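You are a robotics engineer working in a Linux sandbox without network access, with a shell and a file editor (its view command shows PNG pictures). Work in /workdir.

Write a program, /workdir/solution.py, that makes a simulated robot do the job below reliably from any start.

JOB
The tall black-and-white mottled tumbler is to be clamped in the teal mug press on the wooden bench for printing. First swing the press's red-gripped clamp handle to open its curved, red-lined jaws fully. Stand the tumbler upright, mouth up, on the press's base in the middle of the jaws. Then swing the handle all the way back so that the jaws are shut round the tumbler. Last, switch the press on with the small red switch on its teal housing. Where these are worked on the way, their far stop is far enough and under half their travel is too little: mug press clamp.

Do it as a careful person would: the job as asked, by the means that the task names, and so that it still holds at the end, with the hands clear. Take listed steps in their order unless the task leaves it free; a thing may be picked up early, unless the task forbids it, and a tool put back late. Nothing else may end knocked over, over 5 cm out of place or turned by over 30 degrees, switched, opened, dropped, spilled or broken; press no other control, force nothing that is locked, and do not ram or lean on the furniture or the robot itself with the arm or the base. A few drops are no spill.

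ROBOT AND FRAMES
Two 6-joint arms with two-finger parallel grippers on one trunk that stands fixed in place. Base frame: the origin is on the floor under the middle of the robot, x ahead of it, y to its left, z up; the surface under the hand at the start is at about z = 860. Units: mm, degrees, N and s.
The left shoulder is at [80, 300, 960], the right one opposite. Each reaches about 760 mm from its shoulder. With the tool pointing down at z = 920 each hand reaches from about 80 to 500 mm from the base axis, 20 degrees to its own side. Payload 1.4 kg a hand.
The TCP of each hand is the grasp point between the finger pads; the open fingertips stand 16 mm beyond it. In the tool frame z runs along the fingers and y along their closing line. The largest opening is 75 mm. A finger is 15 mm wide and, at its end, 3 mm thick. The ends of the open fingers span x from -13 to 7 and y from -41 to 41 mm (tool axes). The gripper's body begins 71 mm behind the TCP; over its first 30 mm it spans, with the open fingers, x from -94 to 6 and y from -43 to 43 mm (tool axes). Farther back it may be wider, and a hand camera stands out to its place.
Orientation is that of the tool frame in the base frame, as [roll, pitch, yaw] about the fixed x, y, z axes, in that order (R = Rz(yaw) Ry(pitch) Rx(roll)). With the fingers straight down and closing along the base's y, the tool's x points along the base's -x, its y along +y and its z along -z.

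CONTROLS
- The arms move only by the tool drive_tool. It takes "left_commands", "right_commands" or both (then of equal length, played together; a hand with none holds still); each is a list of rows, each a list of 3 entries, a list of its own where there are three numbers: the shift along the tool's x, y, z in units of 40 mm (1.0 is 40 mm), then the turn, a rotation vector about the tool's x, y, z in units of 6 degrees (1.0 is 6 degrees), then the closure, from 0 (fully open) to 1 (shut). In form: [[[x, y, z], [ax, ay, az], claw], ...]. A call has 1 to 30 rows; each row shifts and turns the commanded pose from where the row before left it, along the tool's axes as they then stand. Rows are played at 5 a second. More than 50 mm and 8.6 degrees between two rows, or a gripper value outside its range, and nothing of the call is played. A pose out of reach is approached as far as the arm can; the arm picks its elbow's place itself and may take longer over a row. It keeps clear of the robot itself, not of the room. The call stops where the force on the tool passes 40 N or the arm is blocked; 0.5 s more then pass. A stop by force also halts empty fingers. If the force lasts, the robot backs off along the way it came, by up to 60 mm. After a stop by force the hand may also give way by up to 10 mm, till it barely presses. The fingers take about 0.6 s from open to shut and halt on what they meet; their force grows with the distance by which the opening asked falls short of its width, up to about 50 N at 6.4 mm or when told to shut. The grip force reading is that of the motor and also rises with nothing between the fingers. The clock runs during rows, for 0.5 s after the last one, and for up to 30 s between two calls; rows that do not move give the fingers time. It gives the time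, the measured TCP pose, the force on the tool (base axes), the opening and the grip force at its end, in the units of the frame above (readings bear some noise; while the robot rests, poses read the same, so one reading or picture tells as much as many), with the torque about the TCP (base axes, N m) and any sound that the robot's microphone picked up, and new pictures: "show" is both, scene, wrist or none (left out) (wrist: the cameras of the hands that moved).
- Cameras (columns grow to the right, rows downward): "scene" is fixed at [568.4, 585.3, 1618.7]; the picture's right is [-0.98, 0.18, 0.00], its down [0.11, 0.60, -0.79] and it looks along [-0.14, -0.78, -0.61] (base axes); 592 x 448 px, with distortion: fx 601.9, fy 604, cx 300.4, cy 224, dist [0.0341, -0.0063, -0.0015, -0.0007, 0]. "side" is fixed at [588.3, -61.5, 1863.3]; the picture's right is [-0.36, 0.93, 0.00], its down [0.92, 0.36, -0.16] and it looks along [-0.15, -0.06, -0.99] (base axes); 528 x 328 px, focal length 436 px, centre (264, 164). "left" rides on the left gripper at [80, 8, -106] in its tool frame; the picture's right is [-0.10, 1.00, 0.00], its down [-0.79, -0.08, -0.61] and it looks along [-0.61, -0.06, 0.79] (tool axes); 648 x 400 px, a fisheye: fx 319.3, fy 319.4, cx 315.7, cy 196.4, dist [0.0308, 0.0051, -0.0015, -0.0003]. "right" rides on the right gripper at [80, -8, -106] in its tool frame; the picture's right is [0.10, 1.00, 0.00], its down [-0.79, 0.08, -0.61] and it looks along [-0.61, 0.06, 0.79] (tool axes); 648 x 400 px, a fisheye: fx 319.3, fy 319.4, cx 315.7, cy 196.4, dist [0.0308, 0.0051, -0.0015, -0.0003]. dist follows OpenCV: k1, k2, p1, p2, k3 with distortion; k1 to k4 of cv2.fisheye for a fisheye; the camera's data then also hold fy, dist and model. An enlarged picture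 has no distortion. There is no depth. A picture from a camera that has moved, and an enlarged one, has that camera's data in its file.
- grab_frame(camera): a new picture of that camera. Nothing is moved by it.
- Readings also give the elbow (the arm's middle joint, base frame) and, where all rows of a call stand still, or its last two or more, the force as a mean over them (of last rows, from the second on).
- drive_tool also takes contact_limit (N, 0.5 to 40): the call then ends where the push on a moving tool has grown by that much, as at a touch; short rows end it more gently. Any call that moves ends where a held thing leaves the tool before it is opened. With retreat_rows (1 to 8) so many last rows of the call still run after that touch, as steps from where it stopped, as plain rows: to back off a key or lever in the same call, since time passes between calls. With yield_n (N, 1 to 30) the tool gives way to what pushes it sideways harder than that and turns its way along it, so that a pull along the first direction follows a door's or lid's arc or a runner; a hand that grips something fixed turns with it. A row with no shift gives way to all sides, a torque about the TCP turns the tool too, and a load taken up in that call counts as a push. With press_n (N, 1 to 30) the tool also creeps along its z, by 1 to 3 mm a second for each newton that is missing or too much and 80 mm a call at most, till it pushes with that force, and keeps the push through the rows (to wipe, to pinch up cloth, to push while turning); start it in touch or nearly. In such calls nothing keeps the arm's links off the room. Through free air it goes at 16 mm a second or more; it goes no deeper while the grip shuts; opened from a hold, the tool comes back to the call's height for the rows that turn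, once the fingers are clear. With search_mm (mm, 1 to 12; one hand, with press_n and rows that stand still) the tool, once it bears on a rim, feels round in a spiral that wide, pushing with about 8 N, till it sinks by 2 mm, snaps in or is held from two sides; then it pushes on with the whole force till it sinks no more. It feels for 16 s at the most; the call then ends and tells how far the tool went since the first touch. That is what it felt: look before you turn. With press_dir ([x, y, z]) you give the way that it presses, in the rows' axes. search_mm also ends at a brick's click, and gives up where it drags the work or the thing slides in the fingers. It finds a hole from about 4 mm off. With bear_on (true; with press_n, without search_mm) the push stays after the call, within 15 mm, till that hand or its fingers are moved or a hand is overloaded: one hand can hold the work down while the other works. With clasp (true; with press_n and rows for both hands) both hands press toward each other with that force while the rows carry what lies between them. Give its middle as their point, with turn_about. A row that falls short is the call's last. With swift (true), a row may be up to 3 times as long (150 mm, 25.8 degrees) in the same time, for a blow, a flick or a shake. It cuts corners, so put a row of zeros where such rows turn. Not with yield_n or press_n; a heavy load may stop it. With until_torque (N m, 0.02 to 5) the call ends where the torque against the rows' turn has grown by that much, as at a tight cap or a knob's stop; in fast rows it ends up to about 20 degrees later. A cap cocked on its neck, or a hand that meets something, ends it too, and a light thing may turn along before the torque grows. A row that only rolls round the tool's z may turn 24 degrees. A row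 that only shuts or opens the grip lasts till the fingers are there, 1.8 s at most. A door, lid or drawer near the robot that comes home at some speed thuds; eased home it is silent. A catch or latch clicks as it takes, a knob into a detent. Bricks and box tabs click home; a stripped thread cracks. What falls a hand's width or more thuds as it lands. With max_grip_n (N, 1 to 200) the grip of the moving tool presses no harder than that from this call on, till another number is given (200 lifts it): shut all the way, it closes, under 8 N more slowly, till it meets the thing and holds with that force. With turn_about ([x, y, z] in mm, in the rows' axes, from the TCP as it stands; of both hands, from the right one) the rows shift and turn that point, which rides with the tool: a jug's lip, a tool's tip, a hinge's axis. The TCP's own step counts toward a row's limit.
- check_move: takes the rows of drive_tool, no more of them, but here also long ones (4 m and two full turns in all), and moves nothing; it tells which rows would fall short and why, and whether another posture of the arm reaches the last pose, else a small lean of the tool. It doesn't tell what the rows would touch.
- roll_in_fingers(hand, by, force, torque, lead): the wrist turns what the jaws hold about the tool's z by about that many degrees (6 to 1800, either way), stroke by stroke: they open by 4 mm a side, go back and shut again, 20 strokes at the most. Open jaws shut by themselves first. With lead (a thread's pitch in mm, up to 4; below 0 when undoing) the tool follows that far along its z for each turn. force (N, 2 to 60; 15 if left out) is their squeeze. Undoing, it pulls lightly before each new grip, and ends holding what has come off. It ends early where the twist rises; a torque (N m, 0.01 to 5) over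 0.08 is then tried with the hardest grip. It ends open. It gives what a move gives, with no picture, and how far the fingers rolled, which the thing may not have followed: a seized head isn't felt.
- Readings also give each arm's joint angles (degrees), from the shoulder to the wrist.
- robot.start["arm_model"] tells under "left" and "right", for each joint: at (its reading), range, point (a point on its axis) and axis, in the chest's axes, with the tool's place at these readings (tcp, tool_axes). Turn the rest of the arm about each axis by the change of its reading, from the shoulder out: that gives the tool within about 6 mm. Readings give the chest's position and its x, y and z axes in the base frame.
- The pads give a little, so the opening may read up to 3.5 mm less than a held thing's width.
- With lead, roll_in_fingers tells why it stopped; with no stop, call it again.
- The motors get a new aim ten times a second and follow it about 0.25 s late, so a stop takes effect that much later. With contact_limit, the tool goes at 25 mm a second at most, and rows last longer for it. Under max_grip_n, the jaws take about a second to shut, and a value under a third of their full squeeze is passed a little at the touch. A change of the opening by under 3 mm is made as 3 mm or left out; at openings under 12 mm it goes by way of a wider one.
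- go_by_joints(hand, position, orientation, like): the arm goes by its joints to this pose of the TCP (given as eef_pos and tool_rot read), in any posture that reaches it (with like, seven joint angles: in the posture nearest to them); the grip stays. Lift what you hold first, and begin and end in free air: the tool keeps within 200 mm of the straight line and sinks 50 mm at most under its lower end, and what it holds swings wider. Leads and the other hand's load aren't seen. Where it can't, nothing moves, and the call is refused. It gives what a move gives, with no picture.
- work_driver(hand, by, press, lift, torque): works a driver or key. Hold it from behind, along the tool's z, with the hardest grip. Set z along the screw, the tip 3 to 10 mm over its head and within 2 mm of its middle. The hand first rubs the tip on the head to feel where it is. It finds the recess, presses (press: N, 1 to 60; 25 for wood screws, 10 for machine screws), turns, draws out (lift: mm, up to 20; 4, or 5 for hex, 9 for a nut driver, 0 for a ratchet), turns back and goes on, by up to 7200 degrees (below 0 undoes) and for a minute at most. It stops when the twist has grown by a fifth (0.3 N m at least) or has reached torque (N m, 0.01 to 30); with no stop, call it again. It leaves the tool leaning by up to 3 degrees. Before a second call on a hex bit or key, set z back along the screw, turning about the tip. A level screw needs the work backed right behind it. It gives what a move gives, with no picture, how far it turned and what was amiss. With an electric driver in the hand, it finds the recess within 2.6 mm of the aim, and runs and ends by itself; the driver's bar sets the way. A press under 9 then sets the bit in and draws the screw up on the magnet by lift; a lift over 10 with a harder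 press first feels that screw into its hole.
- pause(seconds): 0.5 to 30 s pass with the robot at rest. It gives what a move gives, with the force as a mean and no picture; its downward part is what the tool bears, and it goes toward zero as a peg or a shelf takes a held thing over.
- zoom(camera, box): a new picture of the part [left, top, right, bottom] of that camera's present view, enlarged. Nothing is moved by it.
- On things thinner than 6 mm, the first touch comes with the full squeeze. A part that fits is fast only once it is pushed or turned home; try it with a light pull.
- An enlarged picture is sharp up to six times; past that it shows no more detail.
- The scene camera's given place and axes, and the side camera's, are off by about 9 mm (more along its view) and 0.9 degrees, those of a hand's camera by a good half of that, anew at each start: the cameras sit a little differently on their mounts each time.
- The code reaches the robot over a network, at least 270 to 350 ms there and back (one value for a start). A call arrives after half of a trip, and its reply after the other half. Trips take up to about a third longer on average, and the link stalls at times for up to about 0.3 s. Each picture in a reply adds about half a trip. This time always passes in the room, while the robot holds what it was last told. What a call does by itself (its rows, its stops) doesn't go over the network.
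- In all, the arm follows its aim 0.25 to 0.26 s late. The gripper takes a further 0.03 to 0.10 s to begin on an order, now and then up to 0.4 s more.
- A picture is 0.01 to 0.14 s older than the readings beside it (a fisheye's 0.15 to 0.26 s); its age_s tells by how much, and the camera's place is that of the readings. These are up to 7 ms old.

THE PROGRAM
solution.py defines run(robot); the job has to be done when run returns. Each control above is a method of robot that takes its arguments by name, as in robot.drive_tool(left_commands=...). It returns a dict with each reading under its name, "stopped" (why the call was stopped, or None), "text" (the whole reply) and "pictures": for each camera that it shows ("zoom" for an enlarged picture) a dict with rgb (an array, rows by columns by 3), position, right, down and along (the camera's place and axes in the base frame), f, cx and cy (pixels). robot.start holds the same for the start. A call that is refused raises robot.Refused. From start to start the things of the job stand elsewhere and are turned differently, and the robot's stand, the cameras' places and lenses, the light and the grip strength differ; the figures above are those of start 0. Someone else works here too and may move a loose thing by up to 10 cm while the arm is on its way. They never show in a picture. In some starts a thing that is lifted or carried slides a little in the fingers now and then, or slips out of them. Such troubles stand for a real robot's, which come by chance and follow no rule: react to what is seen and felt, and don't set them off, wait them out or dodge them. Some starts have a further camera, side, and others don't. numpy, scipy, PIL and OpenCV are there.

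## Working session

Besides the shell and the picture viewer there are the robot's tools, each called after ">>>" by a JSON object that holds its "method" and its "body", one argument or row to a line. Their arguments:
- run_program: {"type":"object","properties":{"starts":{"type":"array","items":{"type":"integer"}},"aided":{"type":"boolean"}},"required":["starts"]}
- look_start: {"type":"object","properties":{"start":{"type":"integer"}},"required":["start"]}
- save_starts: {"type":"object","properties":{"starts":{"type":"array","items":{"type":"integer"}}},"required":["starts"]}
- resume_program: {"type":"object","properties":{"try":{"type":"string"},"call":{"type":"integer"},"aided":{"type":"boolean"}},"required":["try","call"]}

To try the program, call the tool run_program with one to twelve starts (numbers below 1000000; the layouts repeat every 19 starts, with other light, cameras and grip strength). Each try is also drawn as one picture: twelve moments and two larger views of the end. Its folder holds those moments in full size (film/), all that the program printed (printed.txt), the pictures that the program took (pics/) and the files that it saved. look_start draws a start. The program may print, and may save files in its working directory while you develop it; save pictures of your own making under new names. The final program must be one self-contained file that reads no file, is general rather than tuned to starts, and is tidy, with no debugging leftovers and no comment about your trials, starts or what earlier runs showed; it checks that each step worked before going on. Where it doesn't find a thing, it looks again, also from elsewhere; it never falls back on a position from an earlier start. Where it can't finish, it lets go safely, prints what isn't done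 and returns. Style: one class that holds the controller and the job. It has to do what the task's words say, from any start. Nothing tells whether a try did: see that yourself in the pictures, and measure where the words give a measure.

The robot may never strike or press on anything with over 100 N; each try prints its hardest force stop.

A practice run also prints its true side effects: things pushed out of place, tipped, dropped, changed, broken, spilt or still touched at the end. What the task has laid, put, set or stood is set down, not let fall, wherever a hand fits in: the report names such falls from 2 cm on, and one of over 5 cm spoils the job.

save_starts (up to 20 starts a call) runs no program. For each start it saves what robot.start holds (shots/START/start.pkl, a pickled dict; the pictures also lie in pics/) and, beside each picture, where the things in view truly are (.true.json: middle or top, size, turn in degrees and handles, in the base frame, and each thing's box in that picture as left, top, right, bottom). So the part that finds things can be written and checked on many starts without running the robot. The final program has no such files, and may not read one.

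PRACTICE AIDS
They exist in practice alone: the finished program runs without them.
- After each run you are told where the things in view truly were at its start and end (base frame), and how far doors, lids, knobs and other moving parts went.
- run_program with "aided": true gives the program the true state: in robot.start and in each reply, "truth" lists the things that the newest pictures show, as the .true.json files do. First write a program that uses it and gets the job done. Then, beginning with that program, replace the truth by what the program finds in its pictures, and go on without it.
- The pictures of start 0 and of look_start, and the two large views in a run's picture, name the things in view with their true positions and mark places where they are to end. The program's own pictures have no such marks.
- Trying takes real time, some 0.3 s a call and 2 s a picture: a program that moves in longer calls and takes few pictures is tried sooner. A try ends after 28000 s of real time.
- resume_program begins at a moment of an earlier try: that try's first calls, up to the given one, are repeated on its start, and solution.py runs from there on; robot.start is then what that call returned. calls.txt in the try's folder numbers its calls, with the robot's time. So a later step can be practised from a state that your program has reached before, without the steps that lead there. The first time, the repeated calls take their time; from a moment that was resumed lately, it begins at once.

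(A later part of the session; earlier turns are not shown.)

```bash
cd /workdir && cat src/b_see.py
```

```text
class MugPressJob:
    """Sees the press and the tumbler, steers the right arm and does the job's four steps."""

    class Failed(Exception):
        """A step could not be done."""

    class Slipped(Failed):
        """The tumbler has left the fingers, or is about to."""

    def __init__(self, robot):
        self.robot = robot
        self.readings = dict(robot.start)
        self.pieces = shapes()
        self.state = np.zeros(STATE_SIZE)
        self.covariance = np.zeros((STATE_SIZE, STATE_SIZE))
        self.restart(HAND, 0, HAND_SPREAD)
        self.restart(MOUNT, 0, [4.5, 4.5, 4.5, 0.4, 0.4, 0.4])
        for entries in FIXED_CAMERAS.values():
            self.restart(entries, 0, [7, 7, 7, 0.7, 0.7, 0.7])
        self.known = set()
        self.finger_views = 0
        self.held = None
        self.blotches = None
        self.command = self.read_pose()
        self.claw = 0.0
        self.load = 0.0
        self.drag = np.zeros(6)
        self.dead_band = np.array([JOINT_DEAD_BAND, JOINT_DEAD_BAND])
        self.random = np.random.default_rng(0)

    # ------------------------------------------------------------ what is believed

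    def restart(self, entries, value, spread):
        self.state[entries] = value
        self.covariance[entries, :] = self.covariance[:, entries] = 0
        self.loosen(entries, spread)

    def loosen(self, entries, spread):
        index = np.arange(STATE_SIZE)[entries]
        self.covariance[index, index] += np.square(spread)

    def read_pose(self, side="right"):
        rotation = Rotation.from_euler("xyz", self.readings[side + "_tool_rot"], degrees=True)
        return pose(self.readings[side + "_eef_pos"], rotation.as_matrix())

    def frames(self, state=None):
        """The poses of all parts, in the order of their numbers."""
        state = self.state if state is None else state
        x, y, yaw = state[PRESS]
        body = pose((x, y, BENCH_Z), turn([0, 0, yaw]))
        jaw = body @ pose(HINGE, turn([0, 0, -state[JAW][0]])) @ pose(-HINGE)
        lever = body @ pose(SWITCH_PIVOT, turn([0, state[SWITCH][0] - SWITCH_TRAVEL / 2, 0]))
        tool = nudged(self.read_pose(), state[HAND])
        place, lean = state[CUP][:3], turn([*state[CUP][3:], 0])
        cup = pose(place, lean)
        if self.held is not None:
            cup = tool @ self.held @ pose(place * [1, 1, 0], lean) @ pose(place * [0, 0, -1])
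        half = self.readings["right_opening"] / 2
        return np.array([body, jaw, lever, cup, tool, tool @ pose((0, half, 0)), tool @ pose((0, -half, 0))])

    def camera(self, picture, state=None):
        state = self.state if state is None else state
        if picture["name"] in FIXED_CAMERAS:
            return nudged(picture["pose"], state[FIXED_CAMERAS[picture["name"]]])
        read = self.read_pose()
        return nudged(read, state[HAND]) @ nudged(np.linalg.inv(read) @ picture["pose"], state[MOUNT])

    def pixels(self, picture, points):
        """Where points of the room lie in a picture, and whether the robot leaves them in view."""
        camera = self.camera(picture)
        local = (points - camera[:3, 3]) @ camera[:3, :3]
        pixels = to_pixels(picture, local)
        seen = in_picture(picture, pixels) & (local[..., 2] > 15)
        if picture["name"] in FIXED_CAMERAS:
            distance = np.linalg.norm(local, axis=-1)
            for side, tool in (("right", self.frames()[TOOL]), ("left", self.read_pose("left"))):
                centres, radii = arm_balls(tool[None], side)
                for centre, radius in zip((centres[0] - camera[:3, 3]) @ camera[:3, :3], radii):
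                    along = local @ centre / distance
                    seen &= (along > distance) | (centre @ centre - along**2 > (radius + 4)**2)
        return pixels, seen

    # ------------------------------------------------------------ matching shapes to pictures

    def shown(self):
        return [piece for piece in self.pieces if piece["part"] >= TOOL
                or any(piece["part"] in PARTS[thing] for thing in self.known)]

    def cast(self, frames, eye, rays):
        """Distance to the first piece on each ray, and that piece's colour."""
        pieces = self.shown()
        inverse = np.linalg.inv(frames)
        planes = np.vstack([piece["planes"] @ inverse[piece["part"]] for piece in pieces])
        first = np.cumsum([0] + [len(piece["planes"]) for piece in pieces[:-1]])
        slope = rays @ planes[:, :3].T + 1e-12
        meet = -(planes[:, :3] @ eye + planes[:, 3]) / slope
        enter = np.maximum.reduceat(np.where(slope < 0, meet, -np.inf), first, 1)
        leave = np.minimum.reduceat(np.where(slope > 0, meet, np.inf), first, 1)
        enter[(enter > leave) | (enter < 0)] = np.inf
        colour = np.array([piece["colour"] for piece in pieces])[enter.argmin(1)]
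        return enter.min(1), np.where(np.isfinite(enter.min(1)), colour, NOTHING)

    def outline(self, picture, state, parts):
        """Points on the borders of these parts that the camera should see."""
        frames, camera = self.frames(state), self.camera(picture, state)
        eye, found = camera[:3, 3], []
        for piece in self.pieces:
            if piece["part"] in parts and piece["colour"] < STEEL:
                frame, edges = frames[piece["part"]], piece["edges"]
                sight = edges[:, :3] - (eye - frame[:3, 3]) @ frame[:3, :3]
                edges = edges[((sight * edges[:, 6:9]).sum(1) < 0) != ((sight * edges[:, 9:]).sum(1) < 0)]
                found.append(np.column_stack([placed(frame, edges[:, :3]), edges[:, 3:6] @ frame[:3, :3].T, edges[:, :3],
                                              np.tile([piece["part"], piece["colour"]], (len(edges), 1))]))
        found = np.vstack(found)
        found = found[self.pixels(picture, found[:, :3])[1]]
        points, tangents, colour = found[:, :3], found[:, 3:6], found[:, 10]
        rays, distance = unit(points - eye), np.linalg.norm(points - eye, axis=1)
        across = unit(np.cross(rays, tangents))
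        left, right = (self.cast(frames, eye, rays + k * 1.5 / picture["f"] * across)[1] for k in (-1, 1))
        across[right == colour] *= -1
        beyond = np.where(right == colour, left, right)
        keep = ((left == colour) != (right == colour)) & (self.cast(frames, eye, rays)[0] > distance - 1.5)
        keep &= (beyond != UNSEEN) & (beyond != DARK) & ~((colour == TEAL) & (beyond != NOTHING))
        pixels, ahead, aside = (to_pixels(picture, (points + 0.1 * d - eye) @ camera[:3, :3])
                                for d in (0, tangents, across))
        normals = unit(ahead - pixels)[:, ::-1] * [-1, 1]
        normals *= np.sign(((aside - pixels) * normals).sum(1))[:, None]
        outline = {"local": found[:, 6:9], "part": found[:, 9].astype(int), "colour": colour,
                   "pixels": pixels, "normals": normals, "distance": distance}
        return {key: value[keep] for key, value in outline.items()}

    def sensitivity(self, picture, state, outline):
        """How each outline point moves in the picture with each entry of the state."""
        def project(at):
            frames = np.linalg.inv(self.camera(picture, at)) @ self.frames(at)
            return to_pixels(picture, placed(frames[outline["part"]], outline["local"][:, None])[:, 0])
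        middle = project(state)
        return np.stack([(project(state + step) - middle) / 0.02 for step in 0.02 * np.eye(STATE_SIZE)], -1)

    def update(self, rows, wanted, weight):
        """The change of the state and its new covariance after measurements of rows @ change."""
        information = rows.T @ (weight[:, None] * rows)
        covariance = np.linalg.solve(np.eye(STATE_SIZE) + self.covariance @ information, self.covariance)
        return covariance @ rows.T @ (weight * wanted), (covariance + covariance.T) / 2

    def match(self, picture, thing):
        """Update the belief by a thing's edges: True if they fit, False if not, None if out of view."""
        state = self.state.copy()
        outline = self.outline(picture, state, PARTS[thing])
        if len(outline["part"]) < (25 if thing == "press" else 18):
            return None
        drift = np.median(self.sensitivity(picture, state, outline), axis=0)
        span = min(3 * np.sqrt(np.linalg.eigvalsh(drift @ self.covariance @ drift.T)[-1]), 120)
        if span > 6:
            shift, step = best_shift(picture, outline, span)
            state += self.update(drift, shift, np.full(2, 1 / step**2))[0]
        for widest in [w for w in (span / 5, span / 8, span / 13) if w > 3] + [3, 2, 1.5]:
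            outline = self.outline(picture, state, PARTS[thing])
            if len(outline["part"]) < 15:
                return False
            rows = np.einsum("np,nps->ns", outline["normals"], self.sensitivity(picture, state, outline))
            spread = np.sqrt(np.einsum("ns,st,nt->n", rows, self.covariance, rows))
            misfit, strength = nearest_edges(picture, outline, np.clip(2 * spread, 1.5, widest))
            noise = np.hypot(widest / 2.5, 0.4 * picture["f"] / outline["distance"])
            wanted = misfit + rows @ (state - self.state)
            # Neighbouring points err alike, so the last round, which sets the covariance, trusts them less.
            trust = (0.1 if widest < 2 else 0.6) * strength * (strength > 0.12)
            for _ in range(4):
                change, covariance = self.update(rows, wanted, trust / (noise**2 + misfit**2))
                misfit = wanted - rows @ change
            state = self.state + change
        fitting = (strength > 0.12) & (np.abs(misfit) < 2 * noise)
        if fitting.mean() < (0.75 if thing == "fingers" else 0.5):
            return False
        self.state, self.covariance = state, covariance
        return True

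    def scan(self, pictures, entries, part, values):
        """Set an angle of the state to the value at which the part that it turns suits the pictures best."""
        scores = np.zeros(len(values))
        for picture, (i, value) in itertools.product(pictures, enumerate(values)):
            state = self.state.copy()
            state[entries] = value
            outline = self.outline(picture, state, (part,))
            if len(outline["part"]):
                offsets, strength = nearest_edges(picture, outline, 3)
                scores[i] += (strength * np.exp(-(offsets / 4)**2) - 0.1).sum()
        self.restart(entries, values[scores.argmax()], values[1] - values[0])
        return scores.max() > 3

    def pattern(self, picture, cup, half_angle, last_row):
        """The blotches on the tumbler's near side, unrolled in rows of 3 mm, and where they are seen."""
        heights, angles = np.arange(4, CUP_HEIGHT, 3), np.arange(180 - half_angle, 181 + half_angle, 6)
        pixels, seen = self.pixels(picture, placed(cup, arc((0, 0), (CUP_FOOT + CUP_MOUTH) / 2, heights, angles)))
        mask = (seen & (pixels[:, 1] < picture["cy"] + last_row)).reshape(len(heights), -1).astype(np.float32)
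        light = np.log(colours_at(picture, pixels).mean(-1) + 8).reshape(mask.shape) * mask
        # Gloss runs along the tumbler and the hand's shadow across it: both are taken out.
        mean, weight = (gaussian_filter1d(a, 4, axis=0, mode="constant") for a in (light, mask))
        light -= mask * mean / (weight + 1e-6)
        light -= mask * 0.7 * light.sum(1, keepdims=True) / (mask.sum(1, keepdims=True) + 1e-6)
        return light, mask

    def track_slide(self, picture):
        """Find from its blotches how far the held tumbler has slid down through the fingers."""
        cup, slides = self.frames()[TUMBLER], 3 * np.arange(-24, 25)
        scores = pattern_likeness(self.blotches, self.pattern(picture, cup, 45, 45), 24)
        possible = (self.state[HOLD] + slides > HOLD_HEIGHT - 15) & (cup[2, 3] - slides > BENCH_Z - 10)
        best = np.argmax(possible * scores - 0.08 * (np.abs(slides) > 6))
        if scores[best] < 0.3:
            self.loosen(HOLD, 8)
            return
        self.restart(HOLD, self.state[HOLD] + slides[best], 2.5)
        if abs(slides[best]) > 6:
            self.loosen(CUP, [3, 1, 0, 1, 4])

    # ------------------------------------------------------------ searching the bench

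    def search_press(self, pictures):
        """Try all places and turns of the press: its corners must be teal and its grips red."""
        step, margin = 6, 40
        xs, ys = np.arange(150, 1150, step), np.arange(-750, 650, step)
        marks = [(p, tealness) for p in box((-72, 20, 112), (-166, -40, 86), [18])
                 + box((5, 102), (-160, -95), [143]) + box([-62], (-160, -95), [85])]
        marks += [((*HANDLE[:2], z), redness) for z in (70, 110)]
        layers = {}
        for (_, _, z), kind in marks:
            if z not in layers:
                points = np.stack(np.broadcast_arrays(xs[:, None], ys, BENCH_Z + z), -1)
                views = [self.pixels(picture, points) + (picture,) for picture in pictures]
                layers[z] = sum(cv2.blur(np.where(seen, kind(colours_at(picture, pixels)) - 0.5, 0), (3, 3))
                                for pixels, seen, picture in views)
        best = (0.0, None)
        for yaw in range(-45, 46, 3):
            score = 0
            for point, _ in marks:
                i, j = margin + np.round(turn([0, 0, yaw])[:2] @ point / step).astype(int)
                score = score + layers[point[2]][i:i + len(xs) - 2 * margin, j:j + len(ys) - 2 * margin]
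            i, j = np.unravel_index(score.argmax(), score.shape)
            if score[i, j] > best[0]:
                best = score[i, j], (xs[margin + i], ys[margin + j], yaw)
        if best[0] < 0.12 * len(marks):
            return False
        self.restart(PRESS, best[1], [15, 15, 4])
        self.known.add("press")
        if not any([self.match(picture, "press") for picture in pictures]):
            self.known.remove("press")
        return "press" in self.known

    def cup_evidence(self, picture, feet):
        """For each place of the foot, how much the picture shows a grey, mottled column there."""
        eye = self.camera(picture)[:3, 3]
        toward = unit((eye - feet) * [1, 1, 0])[:, None]
        aside, up = np.cross(toward, [0, 0, 1]), np.array([0, 0, 1])
        inner = np.array(box(np.linspace(30, 190, 8), (-26, 0, 26), [0]) + box([205], (-18, -6, 6, 18), (-22, 22)))
        outer = np.array(box(np.linspace(10, 210, 8), (-46, 46), [0]) + box([215], (-25, -8, 8, 25), [-46]))
        samples = []
        for table in (inner, outer):
            pixels, seen = self.pixels(picture, feet[:, None] + table[:, :1] * up + table[:, 1:2] * aside
                                       + table[:, 2:] * toward)
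            colours = colours_at(picture, pixels)
            samples.append((greyness(colours), seen, np.log(colours.mean(-1) + 10)))
        (grey, seen, light), (grey_around, seen_around, _) = samples
        count = seen.sum(1) + 1e-3
        mean = (light * seen).sum(1) / count
        mottling = ramp((np.abs(light - mean[:, None]) * seen).sum(1) / count, 0.08, 0.22)
        filled = ramp((grey * seen).sum(1) / count, 0.55, 0.95)
        apart = ((1 - grey_around) * seen_around).sum(1) / len(outer)
        return (filled * (0.3 + 0.7 * mottling) * (0.4 + apart) - 0.3) * count / len(inner)

    def search_cup(self, pictures, near=None):
        """Look for the standing tumbler all over the arm's reach, or within 15 cm of a place."""
        xs, ys = np.arange(310, 790, 7.0), np.arange(-450, 240, 7.0)
        feet = np.stack(np.broadcast_arrays(xs[:, None], ys, BENCH_Z), -1)
        score = sum(cv2.dilate(self.cup_evidence(picture, feet.reshape(-1, 3)).reshape(feet.shape[:2]), np.ones((2, 2)))
                    for picture in pictures)
        if near is not None:
            score[np.linalg.norm((feet - near)[..., :2], axis=-1) > 150] = -1
        index = np.unravel_index(score.argmax(), score.shape)
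        self.known.discard("cup")
        if score[index] < 0.25:
            return False
        self.restart(CUP, [*(feet[index] - [3.5, 3.5, 0]), 0, 0], [18, 18, 0.3, 0.1, 0.1])
        self.known.add("cup")
        if not any([self.match(picture, "cup") for picture in pictures]):
            self.known.remove("cup")
        return "cup" in self.known

    def unpack(self, reply):
        """The pictures of a reply from the fixed cameras and the right hand, made ready for use."""
        pictures = []
        for name in ("side", "scene", "right"):
            if name in reply.get("pictures", {}):
                picture = dict(reply["pictures"][name], name=name)
                u, _, v = np.linalg.svd(np.column_stack([picture[k] for k in ("right", "down", "along")]))
                picture["pose"] = pose(picture["position"], u @ v)
                picture["smooth"] = cv2.GaussianBlur(np.asarray(picture["rgb"], np.float32), (0, 0), 0.7)
                pictures.append(picture)
        return pictures

    def look(self, reply=None):
        """Update the belief from a reply's pictures, and search again for what is no longer there."""
        pictures = self.unpack(reply or {}) or self.all_pictures()
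        self.loosen(CUP, [1, 1, 0, 0, 0] if self.held is None else [1, 0.5, 0, 0.5, 1])
        if self.held is not None:
            self.track_slide(pictures[-1])
        if self.finger_views < 3 and self.claw < 0.5:
            self.finger_views += bool(self.match(pictures[-1], "fingers"))
        for thing in ("press", "cup"):
            found = [self.match(picture, thing) for picture in pictures] if thing in self.known else [False]
            if False in found and (thing == "cup" or True not in found):
                if reply:
                    return self.look()
                self.find_again(pictures, thing, True in found)
        return pictures

    def all_pictures(self):
        names = [name for name in ("side", "scene", "right") if name in self.robot.start["pictures"]]
        return [picture for name in names for picture in self.unpack(self.robot.grab_frame(camera=name))]

    def find_again(self, pictures, thing, partly_seen):
        before = self.state.copy(), self.covariance.copy(), set(self.known)
        if thing == "press":
            found = self.search_press(pictures)
        elif self.held is not None:
            self.scan(pictures, SWING, TUMBLER, np.arange(-30, 46, 3))
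            self.loosen(CUP, [4, 1, 0, 1, 0])
            self.track_slide(pictures[-1])
            found = any([self.match(picture, "cup") for picture in pictures])
        elif "cup" in self.known and self.cup_on_press():
            self.loosen(CUP, [10, 10, 0, 1, 1])
            found = any([self.match(picture, "cup") for picture in pictures])
        else:
            found = self.search_cup(pictures, self.state[CUP][:3].copy() if "cup" in self.known else None)
        if not found and (partly_seen or thing == "press" or self.held is not None):
            self.state, self.covariance, self.known = before

    def cup_on_press(self):
        return self.state[CUP][2] > BENCH_Z + BASE_TOP / 2
```

```bash
cd /workdir && cat dev/x_stress.py dev/build.py dev/tr.sh dev/held.py; ls runs | tail -20; python dev/sum.py 017
```

```text
class Proxy:
    def __init__(s, robot):
        s.r = robot; s.Refused = robot.Refused; s.job = None
        s.start = dict(robot.start, pictures={k: v for k, v in robot.start['pictures'].items() if k != 'side'})
        s.rng = np.random.default_rng(int(abs(robot.start['pictures']['scene']['position'][0]) * 1000)); s.nudges = 0
    def grab_frame(s, **k): return s.r.grab_frame(**k)
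    def drive_tool(s, right_commands, **k):
        j = s.job; rows = [list(r) for r in right_commands]; w = j.where()
        if j.held is not None and j.claw == 1 and len(rows) > 3 and 'set_down' not in w and s.rng.random() < SLIP_P:
            i = s.rng.integers(0, len(rows) - 3); rows[i][2] = rows[i + 1][2] = 0.0; j.p('      INJECT slip row', i, 'of', len(rows))
        reply = s.r.drive_tool(right_commands=rows, **k)
        if j.held is None and 'cup' in j.known and 'pick_cup' in w and 'grip' not in w and 'relax' not in w and not j.cup_on_press() and s.rng.random() < NUDGE_P:
            a = s.rng.random() * 360; d = heading(a)[:2] * s.rng.uniform(25, 100); j.state[5:7] += d; j.p('      INJECT nudge', d)
        return reply
SLIP_P, NUDGE_P = 0.25, 0.12
def run(robot):
    px = Proxy(robot); j = px.job = Debug(px)
    try: j.run()
    except Exception: j.p(traceback.format_exc()); print(traceback.format_exc()[-600:])
    j.flush(); print('t', j.readings['clock'], 'pics', j.n)
import sys
s=''.join(open('src/'+f).read() for f in('a_head.py','b_see.py','c_act.py'))
if 'debug' in sys.argv:
    s=s.replace("        if fitting.mean() <","        picture[thing] = fitting.mean(), len(fitting)\n        if fitting.mean() <").replace("        if scores[best] < ","        picture.setdefault('log', []).append('slide%d/%.2f' % (slides[best], scores[best]))\n        if scores[best] < ")
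    s+=open('dev/draw.py').read()+open('dev/debug.py').read()
for a in sys.argv[1:]:
    if a.endswith('.py'): s+=open(a).read()
compile(s,'solution.py','exec'); open('solution.py','w').write(s); print(len(s.split('\n')),'lines')
#!/bin/bash
# compact trace: tr.sh RUN [from] [to]
sed -E 's/ +TRUE cup/ TRUE/; s/ H \[[^]]*\]//; s/ +/ /g; s/\/_d//' runs/$1*/trace.txt | sed -n "${2:-1},${3:-9999}p" | cut -c1-260
import sys,re,glob
for d in sorted(sum([glob.glob(f'runs/{a}*') for a in sys.argv[1:]],[])):
    L=open(d+'/trace.txt').read().split('\n'); out=[]; z=o=None
    for l in L:
        m=re.match(r' *([\d.]+) (\S+) \d+ \[([^\]]*)\].* o (\S+) g (\S+)',l)
        if m:
            st=[float(x) for x in m.group(3).split()]; o=float(m.group(4)); g=float(m.group(5)); w=m.group(2)
            if 'close_in_/grip' in w and o<72: out.append('\n  GRIP t%s o%.1f z%.0f |'%(m.group(1),o,st[2]))
            continue
        m=re.search(r'TRUE cup \[([^\]]*)\] tilt (\S+) foot (\S+)',l)
        if m and o and 55<o<72 and g>30:
            c=[float(x) for x in re.search(r' cup \[([^\]]*)\]',l).group(1).split()]
            out.append('o%.1f h%.0f f%.0f e%+.0f t%s|'%(o,st[2]-float(m.group(3)),float(m.group(3))-860,c[2]-float(m.group(3)),m.group(2)))
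    print(d[5:],*out[:36])
014_start26
014_start27
014_start28
014_start29
014_start31
014_start32
015_start22
015_start27
015_start28
015_start31
016_start22
016_start23
016_start28
016_start31
017_start38
017_start40
017_start47
017_start48
017_start49
017_start54
017_start38 catch [11, 19, 24, 30, 29, 27, 16] sw [] seat None maxtilt 2.0 moves [([438.0, -2.0], [538.0, -149.0]), ([547.0, -153.0], [540.0, -156.0]), ([540.0, -156.0], [546.0, -161.0])] picks 3 stops [] bad 15 side False  round
017_start40 catch [10, 18, 23, 27, 29, 14] sw [4, 7, 8] seat (0.0, -6.0) maxtilt 6.0 moves [([377.0, 23.0], [381.0, 35.0])] picks 3 stops [] bad 11 side False  
017_start47 catch [10, 18, 26, 28, 29, 16] sw [7, 6, 8] seat (1.0, -6.0) maxtilt 13.0 moves [] picks 5 stops [] bad 24 side False  
017_start48 catch [10, 20, 22, 27, 29, 19] sw [4, 7, 6] seat (0.0, -5.0) maxtilt 4.0 moves [] picks 4 stops [] bad 30 side False  
017_start49 catch [14, 17, 22, 30, 29, 30, 15] sw [] seat None maxtilt 60.0 moves [([369.0, 3.0], [444.0, -98.0]), ([444.0, -98.0], [451.0, -96.0]), ([451.0, -96.0], [446.0, -102.0])] picks 4 stops [] bad 25 side False  round
017_start54 catch [9, 18, 25, 28, 30, 18] sw [] seat None maxtilt 89.0 moves [] picks 8 stops [] bad 191 side False  
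```

```bash
cd /workdir && python dev/held.py 017_start49 017_start54 017_start38; for s in 49 54 38; do echo == $s; grep -n "INJECT" runs/017_start$s/trace.txt | head -20; wc -l runs/017_start$s/trace.txt; done
```

```text
017_start38 
  GRIP t54.0 o65.2 z972 | o65.2 h114 f12 e+1 t0| o66.2 h157 f-1 e+8 t2| 
  GRIP t177.5 o65.2 z977 | o65.9 h153 f0 e+4 t0| o65.9 h154 f0 e+2 t2| o66.6 h175 f0 e+1 t2| 
  GRIP t221.3 o65.2 z978 | o65.2 h121 f19 e+1 t1| o66.6 h156 f0 e+4 t1| o66.6 h190 f0 e+7 t2|
017_start49 
  GRIP t29.3 o69.6 z975 | o70.3 h155 f0 e+4 t0| o70.3 h156 f4 e+3 t2| o70.3 h158 f15 e+4 t2| o70.3 h157 f12 e+4 t1| 
  GRIP t158.1 o69.6 z976 | o70.0 h152 f0 e+6 t0| o70.0 h154 f-1 e+7 t3| o70.0 h170 f0 e+2 t1| 
  GRIP t198.5 o67.7 z975 | o67.7 h117 f8 e+4 t1| o67.7 h116 f16 e+2 t0| o65.7 h166 f0 e+2 t1| o65.7 h169 f22 e+3 t2| o65.7 h167 f31 e+2 t2| 
  GRIP t249.0 o65.3 z973 | o65.3 h115 f13 e+1 t1| o65.3 h116 f17 e+2 t1| o65.3 h115 f34 e+2 t1|
017_start54 
  GRIP t30.2 o69.3 z978 | o69.3 h119 f19 e+2 t0| o69.3 h119 f19 e+2 t1| o69.3 h150 f0 e+3 t0| o69.3 h152 f6 e+2 t1| 
  GRIP t154.7 o68.5 z974 | o68.5 h115 f22 e+2 t1| o68.5 h116 f21 e+3 t2| o68.5 h115 f13 e+2 t2| o68.5 h114 f14 e+2 t1| o68.5 h114 f33 e+1 t0| o68.7 h166 f0 e+4 t1| o68.2 h170 f19 e+3 t4| o67.6 h206 f15 e+16 t6| o67.6 h202 f18 e+12 t3| o66.4 h201 f2 e+27 t20| o66.4 h201 f3 e+7 t21| 
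  GRIP t244.6 o0.0 z996 | 
  GRIP t276.6 o0.0 z996 | 
  GRIP t340.8 o0.0 z995 |
== 49
20:      INJECT slip row 0 of 4
96:      INJECT slip row 0 of 4
102:      INJECT slip row 5 of 14
129:      INJECT slip row 0 of 4
147:      INJECT nudge [ 37.  -41.9]
163:      INJECT slip row 2 of 6
188 runs/017_start49/trace.txt
== 54
4:      INJECT nudge [ 28.3 -75.6]
26:      INJECT slip row 5 of 14
110:      INJECT slip row 0 of 6
115:      INJECT slip row 0 of 7
124:      INJECT slip row 5 of 14
196 runs/017_start54/trace.txt
== 38
22:      INJECT nudge [ 31.5 -15.6]
32:      INJECT slip row 1 of 8
97:      INJECT nudge [-47.2  -1.2]
102:      INJECT slip row 0 of 4
108:      INJECT slip row 2 of 17
135:      INJECT slip row 1 of 5
138:      INJECT slip row 1 of 6
141:      INJECT slip row 1 of 6
149:      INJECT nudge [86.1 33.4]
158 runs/017_start38/trace.txt
```

```bash
cd /workdir && dev/tr.sh 017_start49 124 188
```

```text
200.2 stand_cup/seat_cup/carry/servo 2 [444.8 -98.6 985.3 27.8 15.9] lead [ 0. -1.6 -1.3 -1.7 0. 0.1] F [ 0.7 0.5 -5.7] o 67.7 g 57.0 
 62sc[p:+0.88/311 c:+0.73/78] 63ri[slide-3/0.81 p:+0.77/159 c:+0.81/27] P [ 638.9 -156.8 0.3 40.4 -0. ] cup [443.5 -98.8 871.7] [1. 0.4] inhand [-2. 0.1 -1.3] TRUE [445.0, -103.0] tilt 1 foot 868.0 press [640.0, -160.0] 0.0 jaw 40.0 sw -0.0
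 route 7 gap 70 38 38 top 990 [ 493.9 -152.5 990. 18.8 15. ]
204.8 stand_cup/seat_cup/carry 7 [ 494.1 -151.7 992. 18.7 15.1] lead [-0.3 -0.5 -0.9 -2.4 0.1 0.3] F [-3.6 -0.6 -3.1] o 67.7 g 56.9 
 64sc[p:+0.87/311 c:+0.82/80] 65ri[slide0/0.84 p:+0.74/137 c:+0.81/26] P [ 638.9 -157.1 0.2 40.4 -0. ] cup [ 492.8 -150.6 878.1] [0.4 0.1] inhand [-1.2 0. -1.1] TRUE [494.0, -154.0] tilt 0 foot 876.0 press [640.0, -160.0] 0.0 jaw 40.0 sw -0.0
 INJECT slip row 0 of 4
208.1 stand_cup/seat_cup/servo 2 [ 510.2 -147.3 1026.5 18.7 11.2] lead [-0.3 -0.4 -0.3 0.3 0. -0.2] F [-1.9 -0. 0.4] o 65.7 g 56.5 
 66sc[p:+0.87/311 c:-0.34/89] 67ri[slide42/0.69 p:+0.57/103 c:-0.48/27] 68sc[p:+0.87/311 c:-0.41/86 c:+0.52/86] 69ri[slide0/0.69 p:+0.58/103 c:-0.30/27 slide6/0.72 c:+0.65/26] P [ 638.9 -157.2 0.2 40.4 -0. ] cup [ 494. -153.1 861.7] [3.3 1.6] inhand [51.3 -1.1
213.2 stand_cup/seat_cup/servo 4 [ 514.5 -145.8 1051.1 18.7 8.6] lead [-0.2 -1.7 -1.3 -2.1 0.1 0.3] F [-0.2 0.9 -5.8] o 65.7 g 56.4 
 70sc[p:+0.88/311 c:+0.71/85] 71ri[slide0/0.86 p:+0.90/61 c:+0.92/26] P [ 639. -157.2 0.2 40.4 -0. ] cup [ 499.8 -150.7 884.6] [ 0.4 -0.2] inhand [52.3 -1.1 -7.4] TRUE [499.0, -154.0] tilt 2 foot 882.0 press [640.0, -160.0] 0.0 jaw 40.0 sw -0.0
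215.8 stand_cup/seat_cup/servo 2 [ 517.1 -144.6 1058.3 18.8 8.5] lead [-0.1 -0.5 -1.3 -2. 0.2 -0.2] F [-4.6 -1. -4.5] o 65.7 g 56.4 
 72sc[p:+0.87/311 c:+0.73/85] 73ri[slide0/0.88 p:+0.91/57 c:+0.92/26] P [ 639. -157.3 0.2 40.4 -0. ] cup [ 502.8 -150.4 892.6] [-0.3 0.1] inhand [52.4 -1.3 -7.6] TRUE [503.0, -153.0] tilt 2 foot 891.0 press [640.0, -160.0] 0.0 jaw 40.0 sw -0.0
220.1 stand_cup/let_go/set_down 10 [ 519.7 -144.9 1028.6 18.8 6.9] lead [-0.2 -0.3 0. -2.2 0.1 0.3] F [-0.3 0.5 1.4] o 65.7 g 56.8 
221.5 stand_cup/let_go/set_down/relax 1 [ 519.5 -144.5 1028.1 18.9 7. ] lead [-0. -0. 0. -0.1 0.1 -0. ] F [-0.7 0. 0.1] o 65.7 g 56.3 
223.9 stand_cup/let_go/set_down/grip 0 [ 519.5 -144.6 1028.2 18.8 7. ] lead [-0.1 -0. 0. -0.1 -0.1 -0. ] F [-1.3 -0.2 -0. ] o 74.9 g 0.1 
 74ri[p:+0.94/62 c:+0.92/24] P [ 638.8 -157.5 0.2 40.4 -0. ] cup [ 510.9 -147.6 860. ] [0. 0.] inhand [53.6 -0.4 -1.8] TRUE [512.0, -151.0] tilt 0 foot 860.0 press [640.0, -160.0] 0.0 jaw 40.0 sw -0.0
226.4 stand_cup/let_go/set_down 6 [ 485.9 -158.4 1021.4 18.4 8.4] lead [-0.1 -1. 0.5 0.8 0.1 -0. ] F [ 3.2 1.8 -0.2] o 74.9 g 0.0 
228.5 stand_cup/let_go/set_down/back_off 4 [ 423.6 -180.2 1016.8 18. 9.3] lead [-0.3 -0.8 0.6 0.7 -0.4 -0.1] F [2.9 2. 0.8] o 74.9 g 0.2 
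 75sc[p:+0.86/311 c:+0.86/116] 76ri[p:+0.85/164 c:+0.75/71] P [ 638.4 -157.4 0.2 40.4 -0. ] cup [ 510.9 -148.3 860.1] [0. 0.] inhand [25.8 4.2 96. ] TRUE [512.0, -151.0] tilt 0 foot 860.0 press [640.0, -160.0] 0.0 jaw 40.0 sw -0.0
231.6 stand_cup/pick_cup/grip 0 [ 425.9 -180.4 1015.7 18.1 9.3] lead [-0.2 -0.8 0.7 0.5 -0.2 -0.1] F [2.3 1.9 0.5] o 74.9 g 0.1 
 route 3 gap 44 39 39 top 1006 [ 416.1 -180.3 975.1 18.6 15. ]
234.5 stand_cup/pick_cup/travel 3 [ 416.8 -183.4 970.1 17.9 15.8] lead [ 0.2 -0.1 0.1 -0.1 -0. -0.3] F [-1.9 -0.5 1. ] o 74.9 g 0.1 
 77sc[p:+0.88/311 c:+0.91/116] 78ri[p:+0.82/264 c:+0.68/74] P [ 638.4 -157.2 0.1 40.4 -0. ] cup [ 511.1 -148.3 860.1] [0. 0.1] inhand [-31.7 5.6 96.4] TRUE [512.0, -151.0] tilt 0 foot 860.0 press [640.0, -160.0] 0.0 jaw 40.0 sw -0.0
 INJECT nudge [ 37. -41.9]
237.1 stand_cup/pick_cup/close_in_/servo 2 [ 424.4 -177.3 969.7 18.6 15.9] lead [ 0.3 0.1 -0.4 -0.3 0.3 0.1] F [-3.5 -2.6 -0.7] o 74.9 g 0.1 
 79ri[p:+0.61/277 c:-0.13/69] 80sc[p:+0.86/258 c:-0.12/106 c:+0.91/116] 81ri[p:+0.62/277 c:-0.19/69 c:+0.66/71] P [ 638.3 -157.1 0.1 40.4 -0. ] cup [ 511.2 -147.8 860. ] [-0. 0.] inhand [-30.2 1. 86.8] TRUE [512.0, -151.0] tilt 0 foot 860.0 press [640.0, -160.
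242.0 stand_cup/pick_cup/close_in_/servo 6 [ 473. -159.5 973.8 18.6 15.2] lead [ 0.1 0. -0.3 -0.3 0.1 -0.2] F [-3.9 -1.8 -0.2] o 74.9 g 0.0 
 82ri[p:+0.79/242 c:+0.84/55] P [ 638.3 -157.1 0.1 40.4 -0. ] cup [ 511.5 -147.8 860. ] [-0. 0.] inhand [-12. -1.2 38.4] TRUE [512.0, -151.0] tilt 0 foot 860.0 press [640.0, -160.0] 0.0 jaw 40.0 sw -0.0
244.8 stand_cup/pick_cup/close_in_/servo 5 [ 510.4 -149.2 973.3 18.4 15.3] lead [-0.1 0.2 -0.6 0.7 0. -0.1] F [-4.4 -1.2 0.2] o 74.9 g 0.0 
 83ri[p:+0.84/180 c:+0.78/27] P [ 638.3 -157.4 0.1 40.4 -0. ] cup [ 511.6 -148.2 860. ] [-0. 0.] inhand [-2.4 -0.9 0.7] TRUE [512.0, -151.0] tilt 0 foot 860.0 press [640.0, -160.0] 0.0 jaw 40.0 sw -0.0
246.4 stand_cup/pick_cup/close_in_/relax 1 [ 510.1 -147.7 973.1 18.6 15.3] lead [ 0. -0. 0. -0. 0. -0.] F [-0.6 -1.9 1.2] o 74.9 g 0.2 
249.0 stand_cup/pick_cup/close_in_/grip 0 [ 510.1 -147.8 973.1 18.6 15.3] lead [ 0. -0. 0. 0. 0. -0.1] F [-1.2 -0. 0.7] o 65.3 g 56.7 
250.7 stand_cup/seat_cup/carry/servo 2 [ 510.1 -147.7 988. 18.6 15.5] lead [-0. -1.6 -1.2 -2.2 -0. 0. ] F [-0.2 0.6 -6.1] o 65.3 g 56.3 
 84sc[p:+0.88/311 c:+0.84/79] 85ri[slide0/0.81 p:+0.78/165 c:+0.89/28] P [ 638.3 -157.4 0.1 40.4 -0. ] cup [ 509.4 -148.3 874.1] [0.6 0.3] inhand [-1.4 -0.4 -0.7] TRUE [511.0, -151.0] tilt 1 foot 873.0 press [640.0, -160.0] 0.0 jaw 40.0 sw -0.0
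 route 3 gap 27 27 38 top 990 [ 493.3 -152.7 990. 18.8 15. ]
254.4 stand_cup/seat_cup/carry 3 [ 495.6 -150.9 992.8 18.7 14.1] lead [-0. -1.7 0.1 -2.7 -0.1 -0.1] F [ 5.1 1.4 -2.6] o 65.3 g 56.9 
 86sc[p:+0.88/311 c:+0.86/80] 87ri[slide0/0.78 p:+0.78/161 c:+0.93/27] P [ 638.2 -157.4 0.1 40.4 -0. ] cup [ 496.6 -151.4 879.2] [-0.7 -0.1] inhand [-1.9 -0.3 -0.5] TRUE [498.0, -155.0] tilt 1 foot 877.0 press [640.0, -160.0] 0.0 jaw 40.0 sw -0.0
256.9 stand_cup/seat_cup/servo 2 [ 503.3 -149.9 1009.3 18.6 14.4] lead [-0.2 -1.5 -1.6 -1.3 -0.2 -0.1] F [-1.4 0.6 -5.7] o 65.3 g 57.3 
 88sc[p:+0.88/311 c:+0.74/80] 89ri[slide0/0.79 p:+0.79/123 c:+0.93/27] P [ 638.2 -157.5 0.1 40.4 -0. ] cup [ 503.2 -149.3 895.5] [-0.5 0. ] inhand [-1.6 -0.3 -0.4] TRUE [505.0, -152.0] tilt 1 foot 894.0 press [640.0, -160.0] 0.0 jaw 40.0 sw -0.0
 INJECT slip row 2 of 6
260.9 stand_cup/seat_cup/servo 4 [ 543.2 -148.3 1032.5 17.3 11. ] lead [-0.2 0.2 -0.3 -0.1 -0.2 0.1] F [-2.6 -0.3 -0.4] o 0.0 g 42.7 
262.5 stand_cup/let_go/relax 1 [ 542.8 -147.5 1032.6 17.4 11. ] lead [-0.1 0. -0. -0. 0. 0. ] F [-1.4 -0.5 0.1] o 0.0 g 41.9 
265.1 stand_cup/let_go/grip 0 [ 542.8 -147.8 1032.7 17.5 11. ] lead [-0. 0.1 -0. -0. 0.2 0. ] F [-1.4 -0.4 0.3] o 74.9 g 0.0 
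267.9 stand_cup/let_go/back_off 7 [ 462.5 -172.7 1019.6 17.3 13.3] lead [-0.3 -0.9 0.1 0.6 -0.3 -0. ] F [3.9 2.1 0.8] o 74.9 g 0.0 
 90sc[p:+0.65/254 c:-0.22/107] 91ri[p:+0.85/157 c:-0.19/72] 92sc[p:+0.65/254 c:-0.22/107 c:-0.21/97] 93ri[p:+0.52/153 c:-0.31/72 c:-0.09/81] P [ 638.2 -157.6 0.1 40.4 -0. ] cup [635.5 -54.5 860. ] [0. 0.] inhand [ 0.5 60.2 204.9] TRUE [595.0, -135.0] tilt 60 f
273.3 stand_cup/pick_cup/grip 0 [ 463. -172.5 1020. 17.6 12.8] lead [-0.2 -0.9 0.2 0.5 -0.1 -0. ] F [2.4 1.4 0.3] o 74.9 g 0.0 
 route 12 gap 107 79 79 top 1150 [ 320. -320. 1150. 20. 52.]
278.0 stand_cup/pick_cup/look_roun 12 [ 314.6 -319. 1144.4 19.6 53.6] lead [-0.2 0.5 -1. 0.6 -0.2 -0.2] F [-1.5 2.7 -4.6] o 74.9 g 0.0 
 94sc[p:+0.67/311 c:-0.20/97] 95ri[p:+0.54/376 c:-0.11/70] P [ 638.5 -157.6 0.1 40.4 -0. ] cup [656.5 -68.5 860. ] [0. 0.] inhand [-222.2 95.3 388.7] TRUE [595.0, -135.0] tilt 60 foot 845.0 press [640.0, -160.0] 0.0 jaw 40.0 sw -0.0
 route 6 gap 95 95 115 top 1150 [ 320. -150. 1150. 10. 52.]
283.6 stand_cup/pick_cup/look_roun 6 [ 315.5 -151.5 1142. 9.6 54.1] lead [-0.2 0.4 -0.9 0.7 -0. -0.2] F [-1.5 -2.1 -4.7] o 74.9 g 0.1 
 96sc[p:+0.66/311 c:-0.14/87] 97ri[p:+0.64/381 c:-0.15/88] P [ 638.6 -157.5 0.1 40.4 -0. ] cup [ 775.5 -404.5 860. ] [0. 0.] inhand [-233.9 -314.1 388.1] TRUE [595.0, -135.0] tilt 60 foot 845.0 press [640.0, -160.0] 0.0 jaw 40.0 sw -0.0
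 route 12 gap 100 -1 -1 top 1168 [ 320. -420. 1150. 20. 50.]
289.9 stand_cup/pick_cup/look_roun 12 [ 316.7 -415.2 1140.8 18.9 50.6] lead [-0.5 1.7 -3.1 2.5 -0.3 -1.1] F [-0.6 2.8 -4.1] o 74.9 g 0.0 
 98sc[p:+0.67/311 c:-0.18/97] 99ri[p:+0.62/358 c:-0.19/43] P [ 638.8 -157.8 0.1 40.4 -0. ] cup [656.5 -61.5 860. ] [0. 0.] inhand [-211.9 200.5 425.5] TRUE [595.0, -135.0] tilt 60 foot 845.0 press [640.0, -160.0] 0.0 jaw 40.0 sw -0.0
 route 6 gap 78 78 163 top 1150 [ 320. -280. 1150. 20. 35.]
295.6 stand_cup/pick_cup/look_roun 6 [ 319.1 -277.8 1142.7 19.4 35.2] lead [-0.8 0.5 -1.5 1.5 -0.7 -0.8] F [ 1.3 -1. 4. ] o 74.9 g 0.1 
 100sc[p:+0.67/311 c:-0.22/116] 101ri[p:+0.61/323 c:-0.07/71] P [ 638.8 -157.7 0.1 40.4 -0. ] cup [663.5 -61.5 860. ] [0. 0.] inhand [-107.7 94.4 414.9] TRUE [595.0, -135.0] tilt 60 foot 845.0 press [640.0, -160.0] 0.0 jaw 40.0 sw -0.0
298.7 give_up/let_go/relax 1 [ 321.1 -277.7 1136.3 19.3 36.7] lead [-0.5 0.2 -1. 1. -0.4 -0.3] F [ 0.3 -2.4 3.6] o 74.9 g 0.0 
301.1 give_up/let_go/grip 0 [ 321. -277.6 1136.2 19.3 36.7] lead [-0.6 0.3 -1.1 1.1 -0.4 -0.3] F [ 1. -2. 2.4] o 74.9 g 0.0 
303.8 give_up/let_go/back_off 7 [ 240.3 -299.2 1126.7 18.5 37.6] lead [-2.4 1.2 -2.4 2.5 -2.2 -2.4] F [ 1.7 2.8 -1.9] o 74.9 g 0.1 
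 102sc[p:+0.67/311] 103ri[p:+0.58/398] 104sc[p:+0.66/311 c:-0.18/96] 105ri[p:+0.56/398 c:-0.06/70] P [ 639.1 -157.8 0.2 40.4 -0. ] cup [656.5 -54.5 860. ] [0. 0.] inhand [-161.7 92.9 471.5] TRUE [595.0, -135.0] tilt 60 foot 845.0 press [640.0, -160.0] 0.0 jaw 
 route 6 gap 113 103 109 top 1116 [ 330. -300. 1060. 0. 45.]
310.1 give_up/withdraw/travel 6 [ 330.5 -297.5 1050.4 -0.4 46. ] lead [-0.6 0.6 -0.9 1.1 -0.4 -0.7] F [ 0.2 -1.4 1.9] o 74.9 g 0.0 
 106sc[p:+0.67/311] 107ri[p:+0.66/389] 108sc[p:+0.66/311 c:-0.16/97] 109ri[p:+0.65/390 c:-0.27/66] P [ 639.1 -157.7 0.2 40.3 -0. ] cup [656.5 -61.5 860. ] [0. 0.] inhand [-191.4 237.3 273.2] TRUE [595.0, -135.0] tilt 60 foot 845.0 press [640.0, -160.0] 0.0 jaw
```

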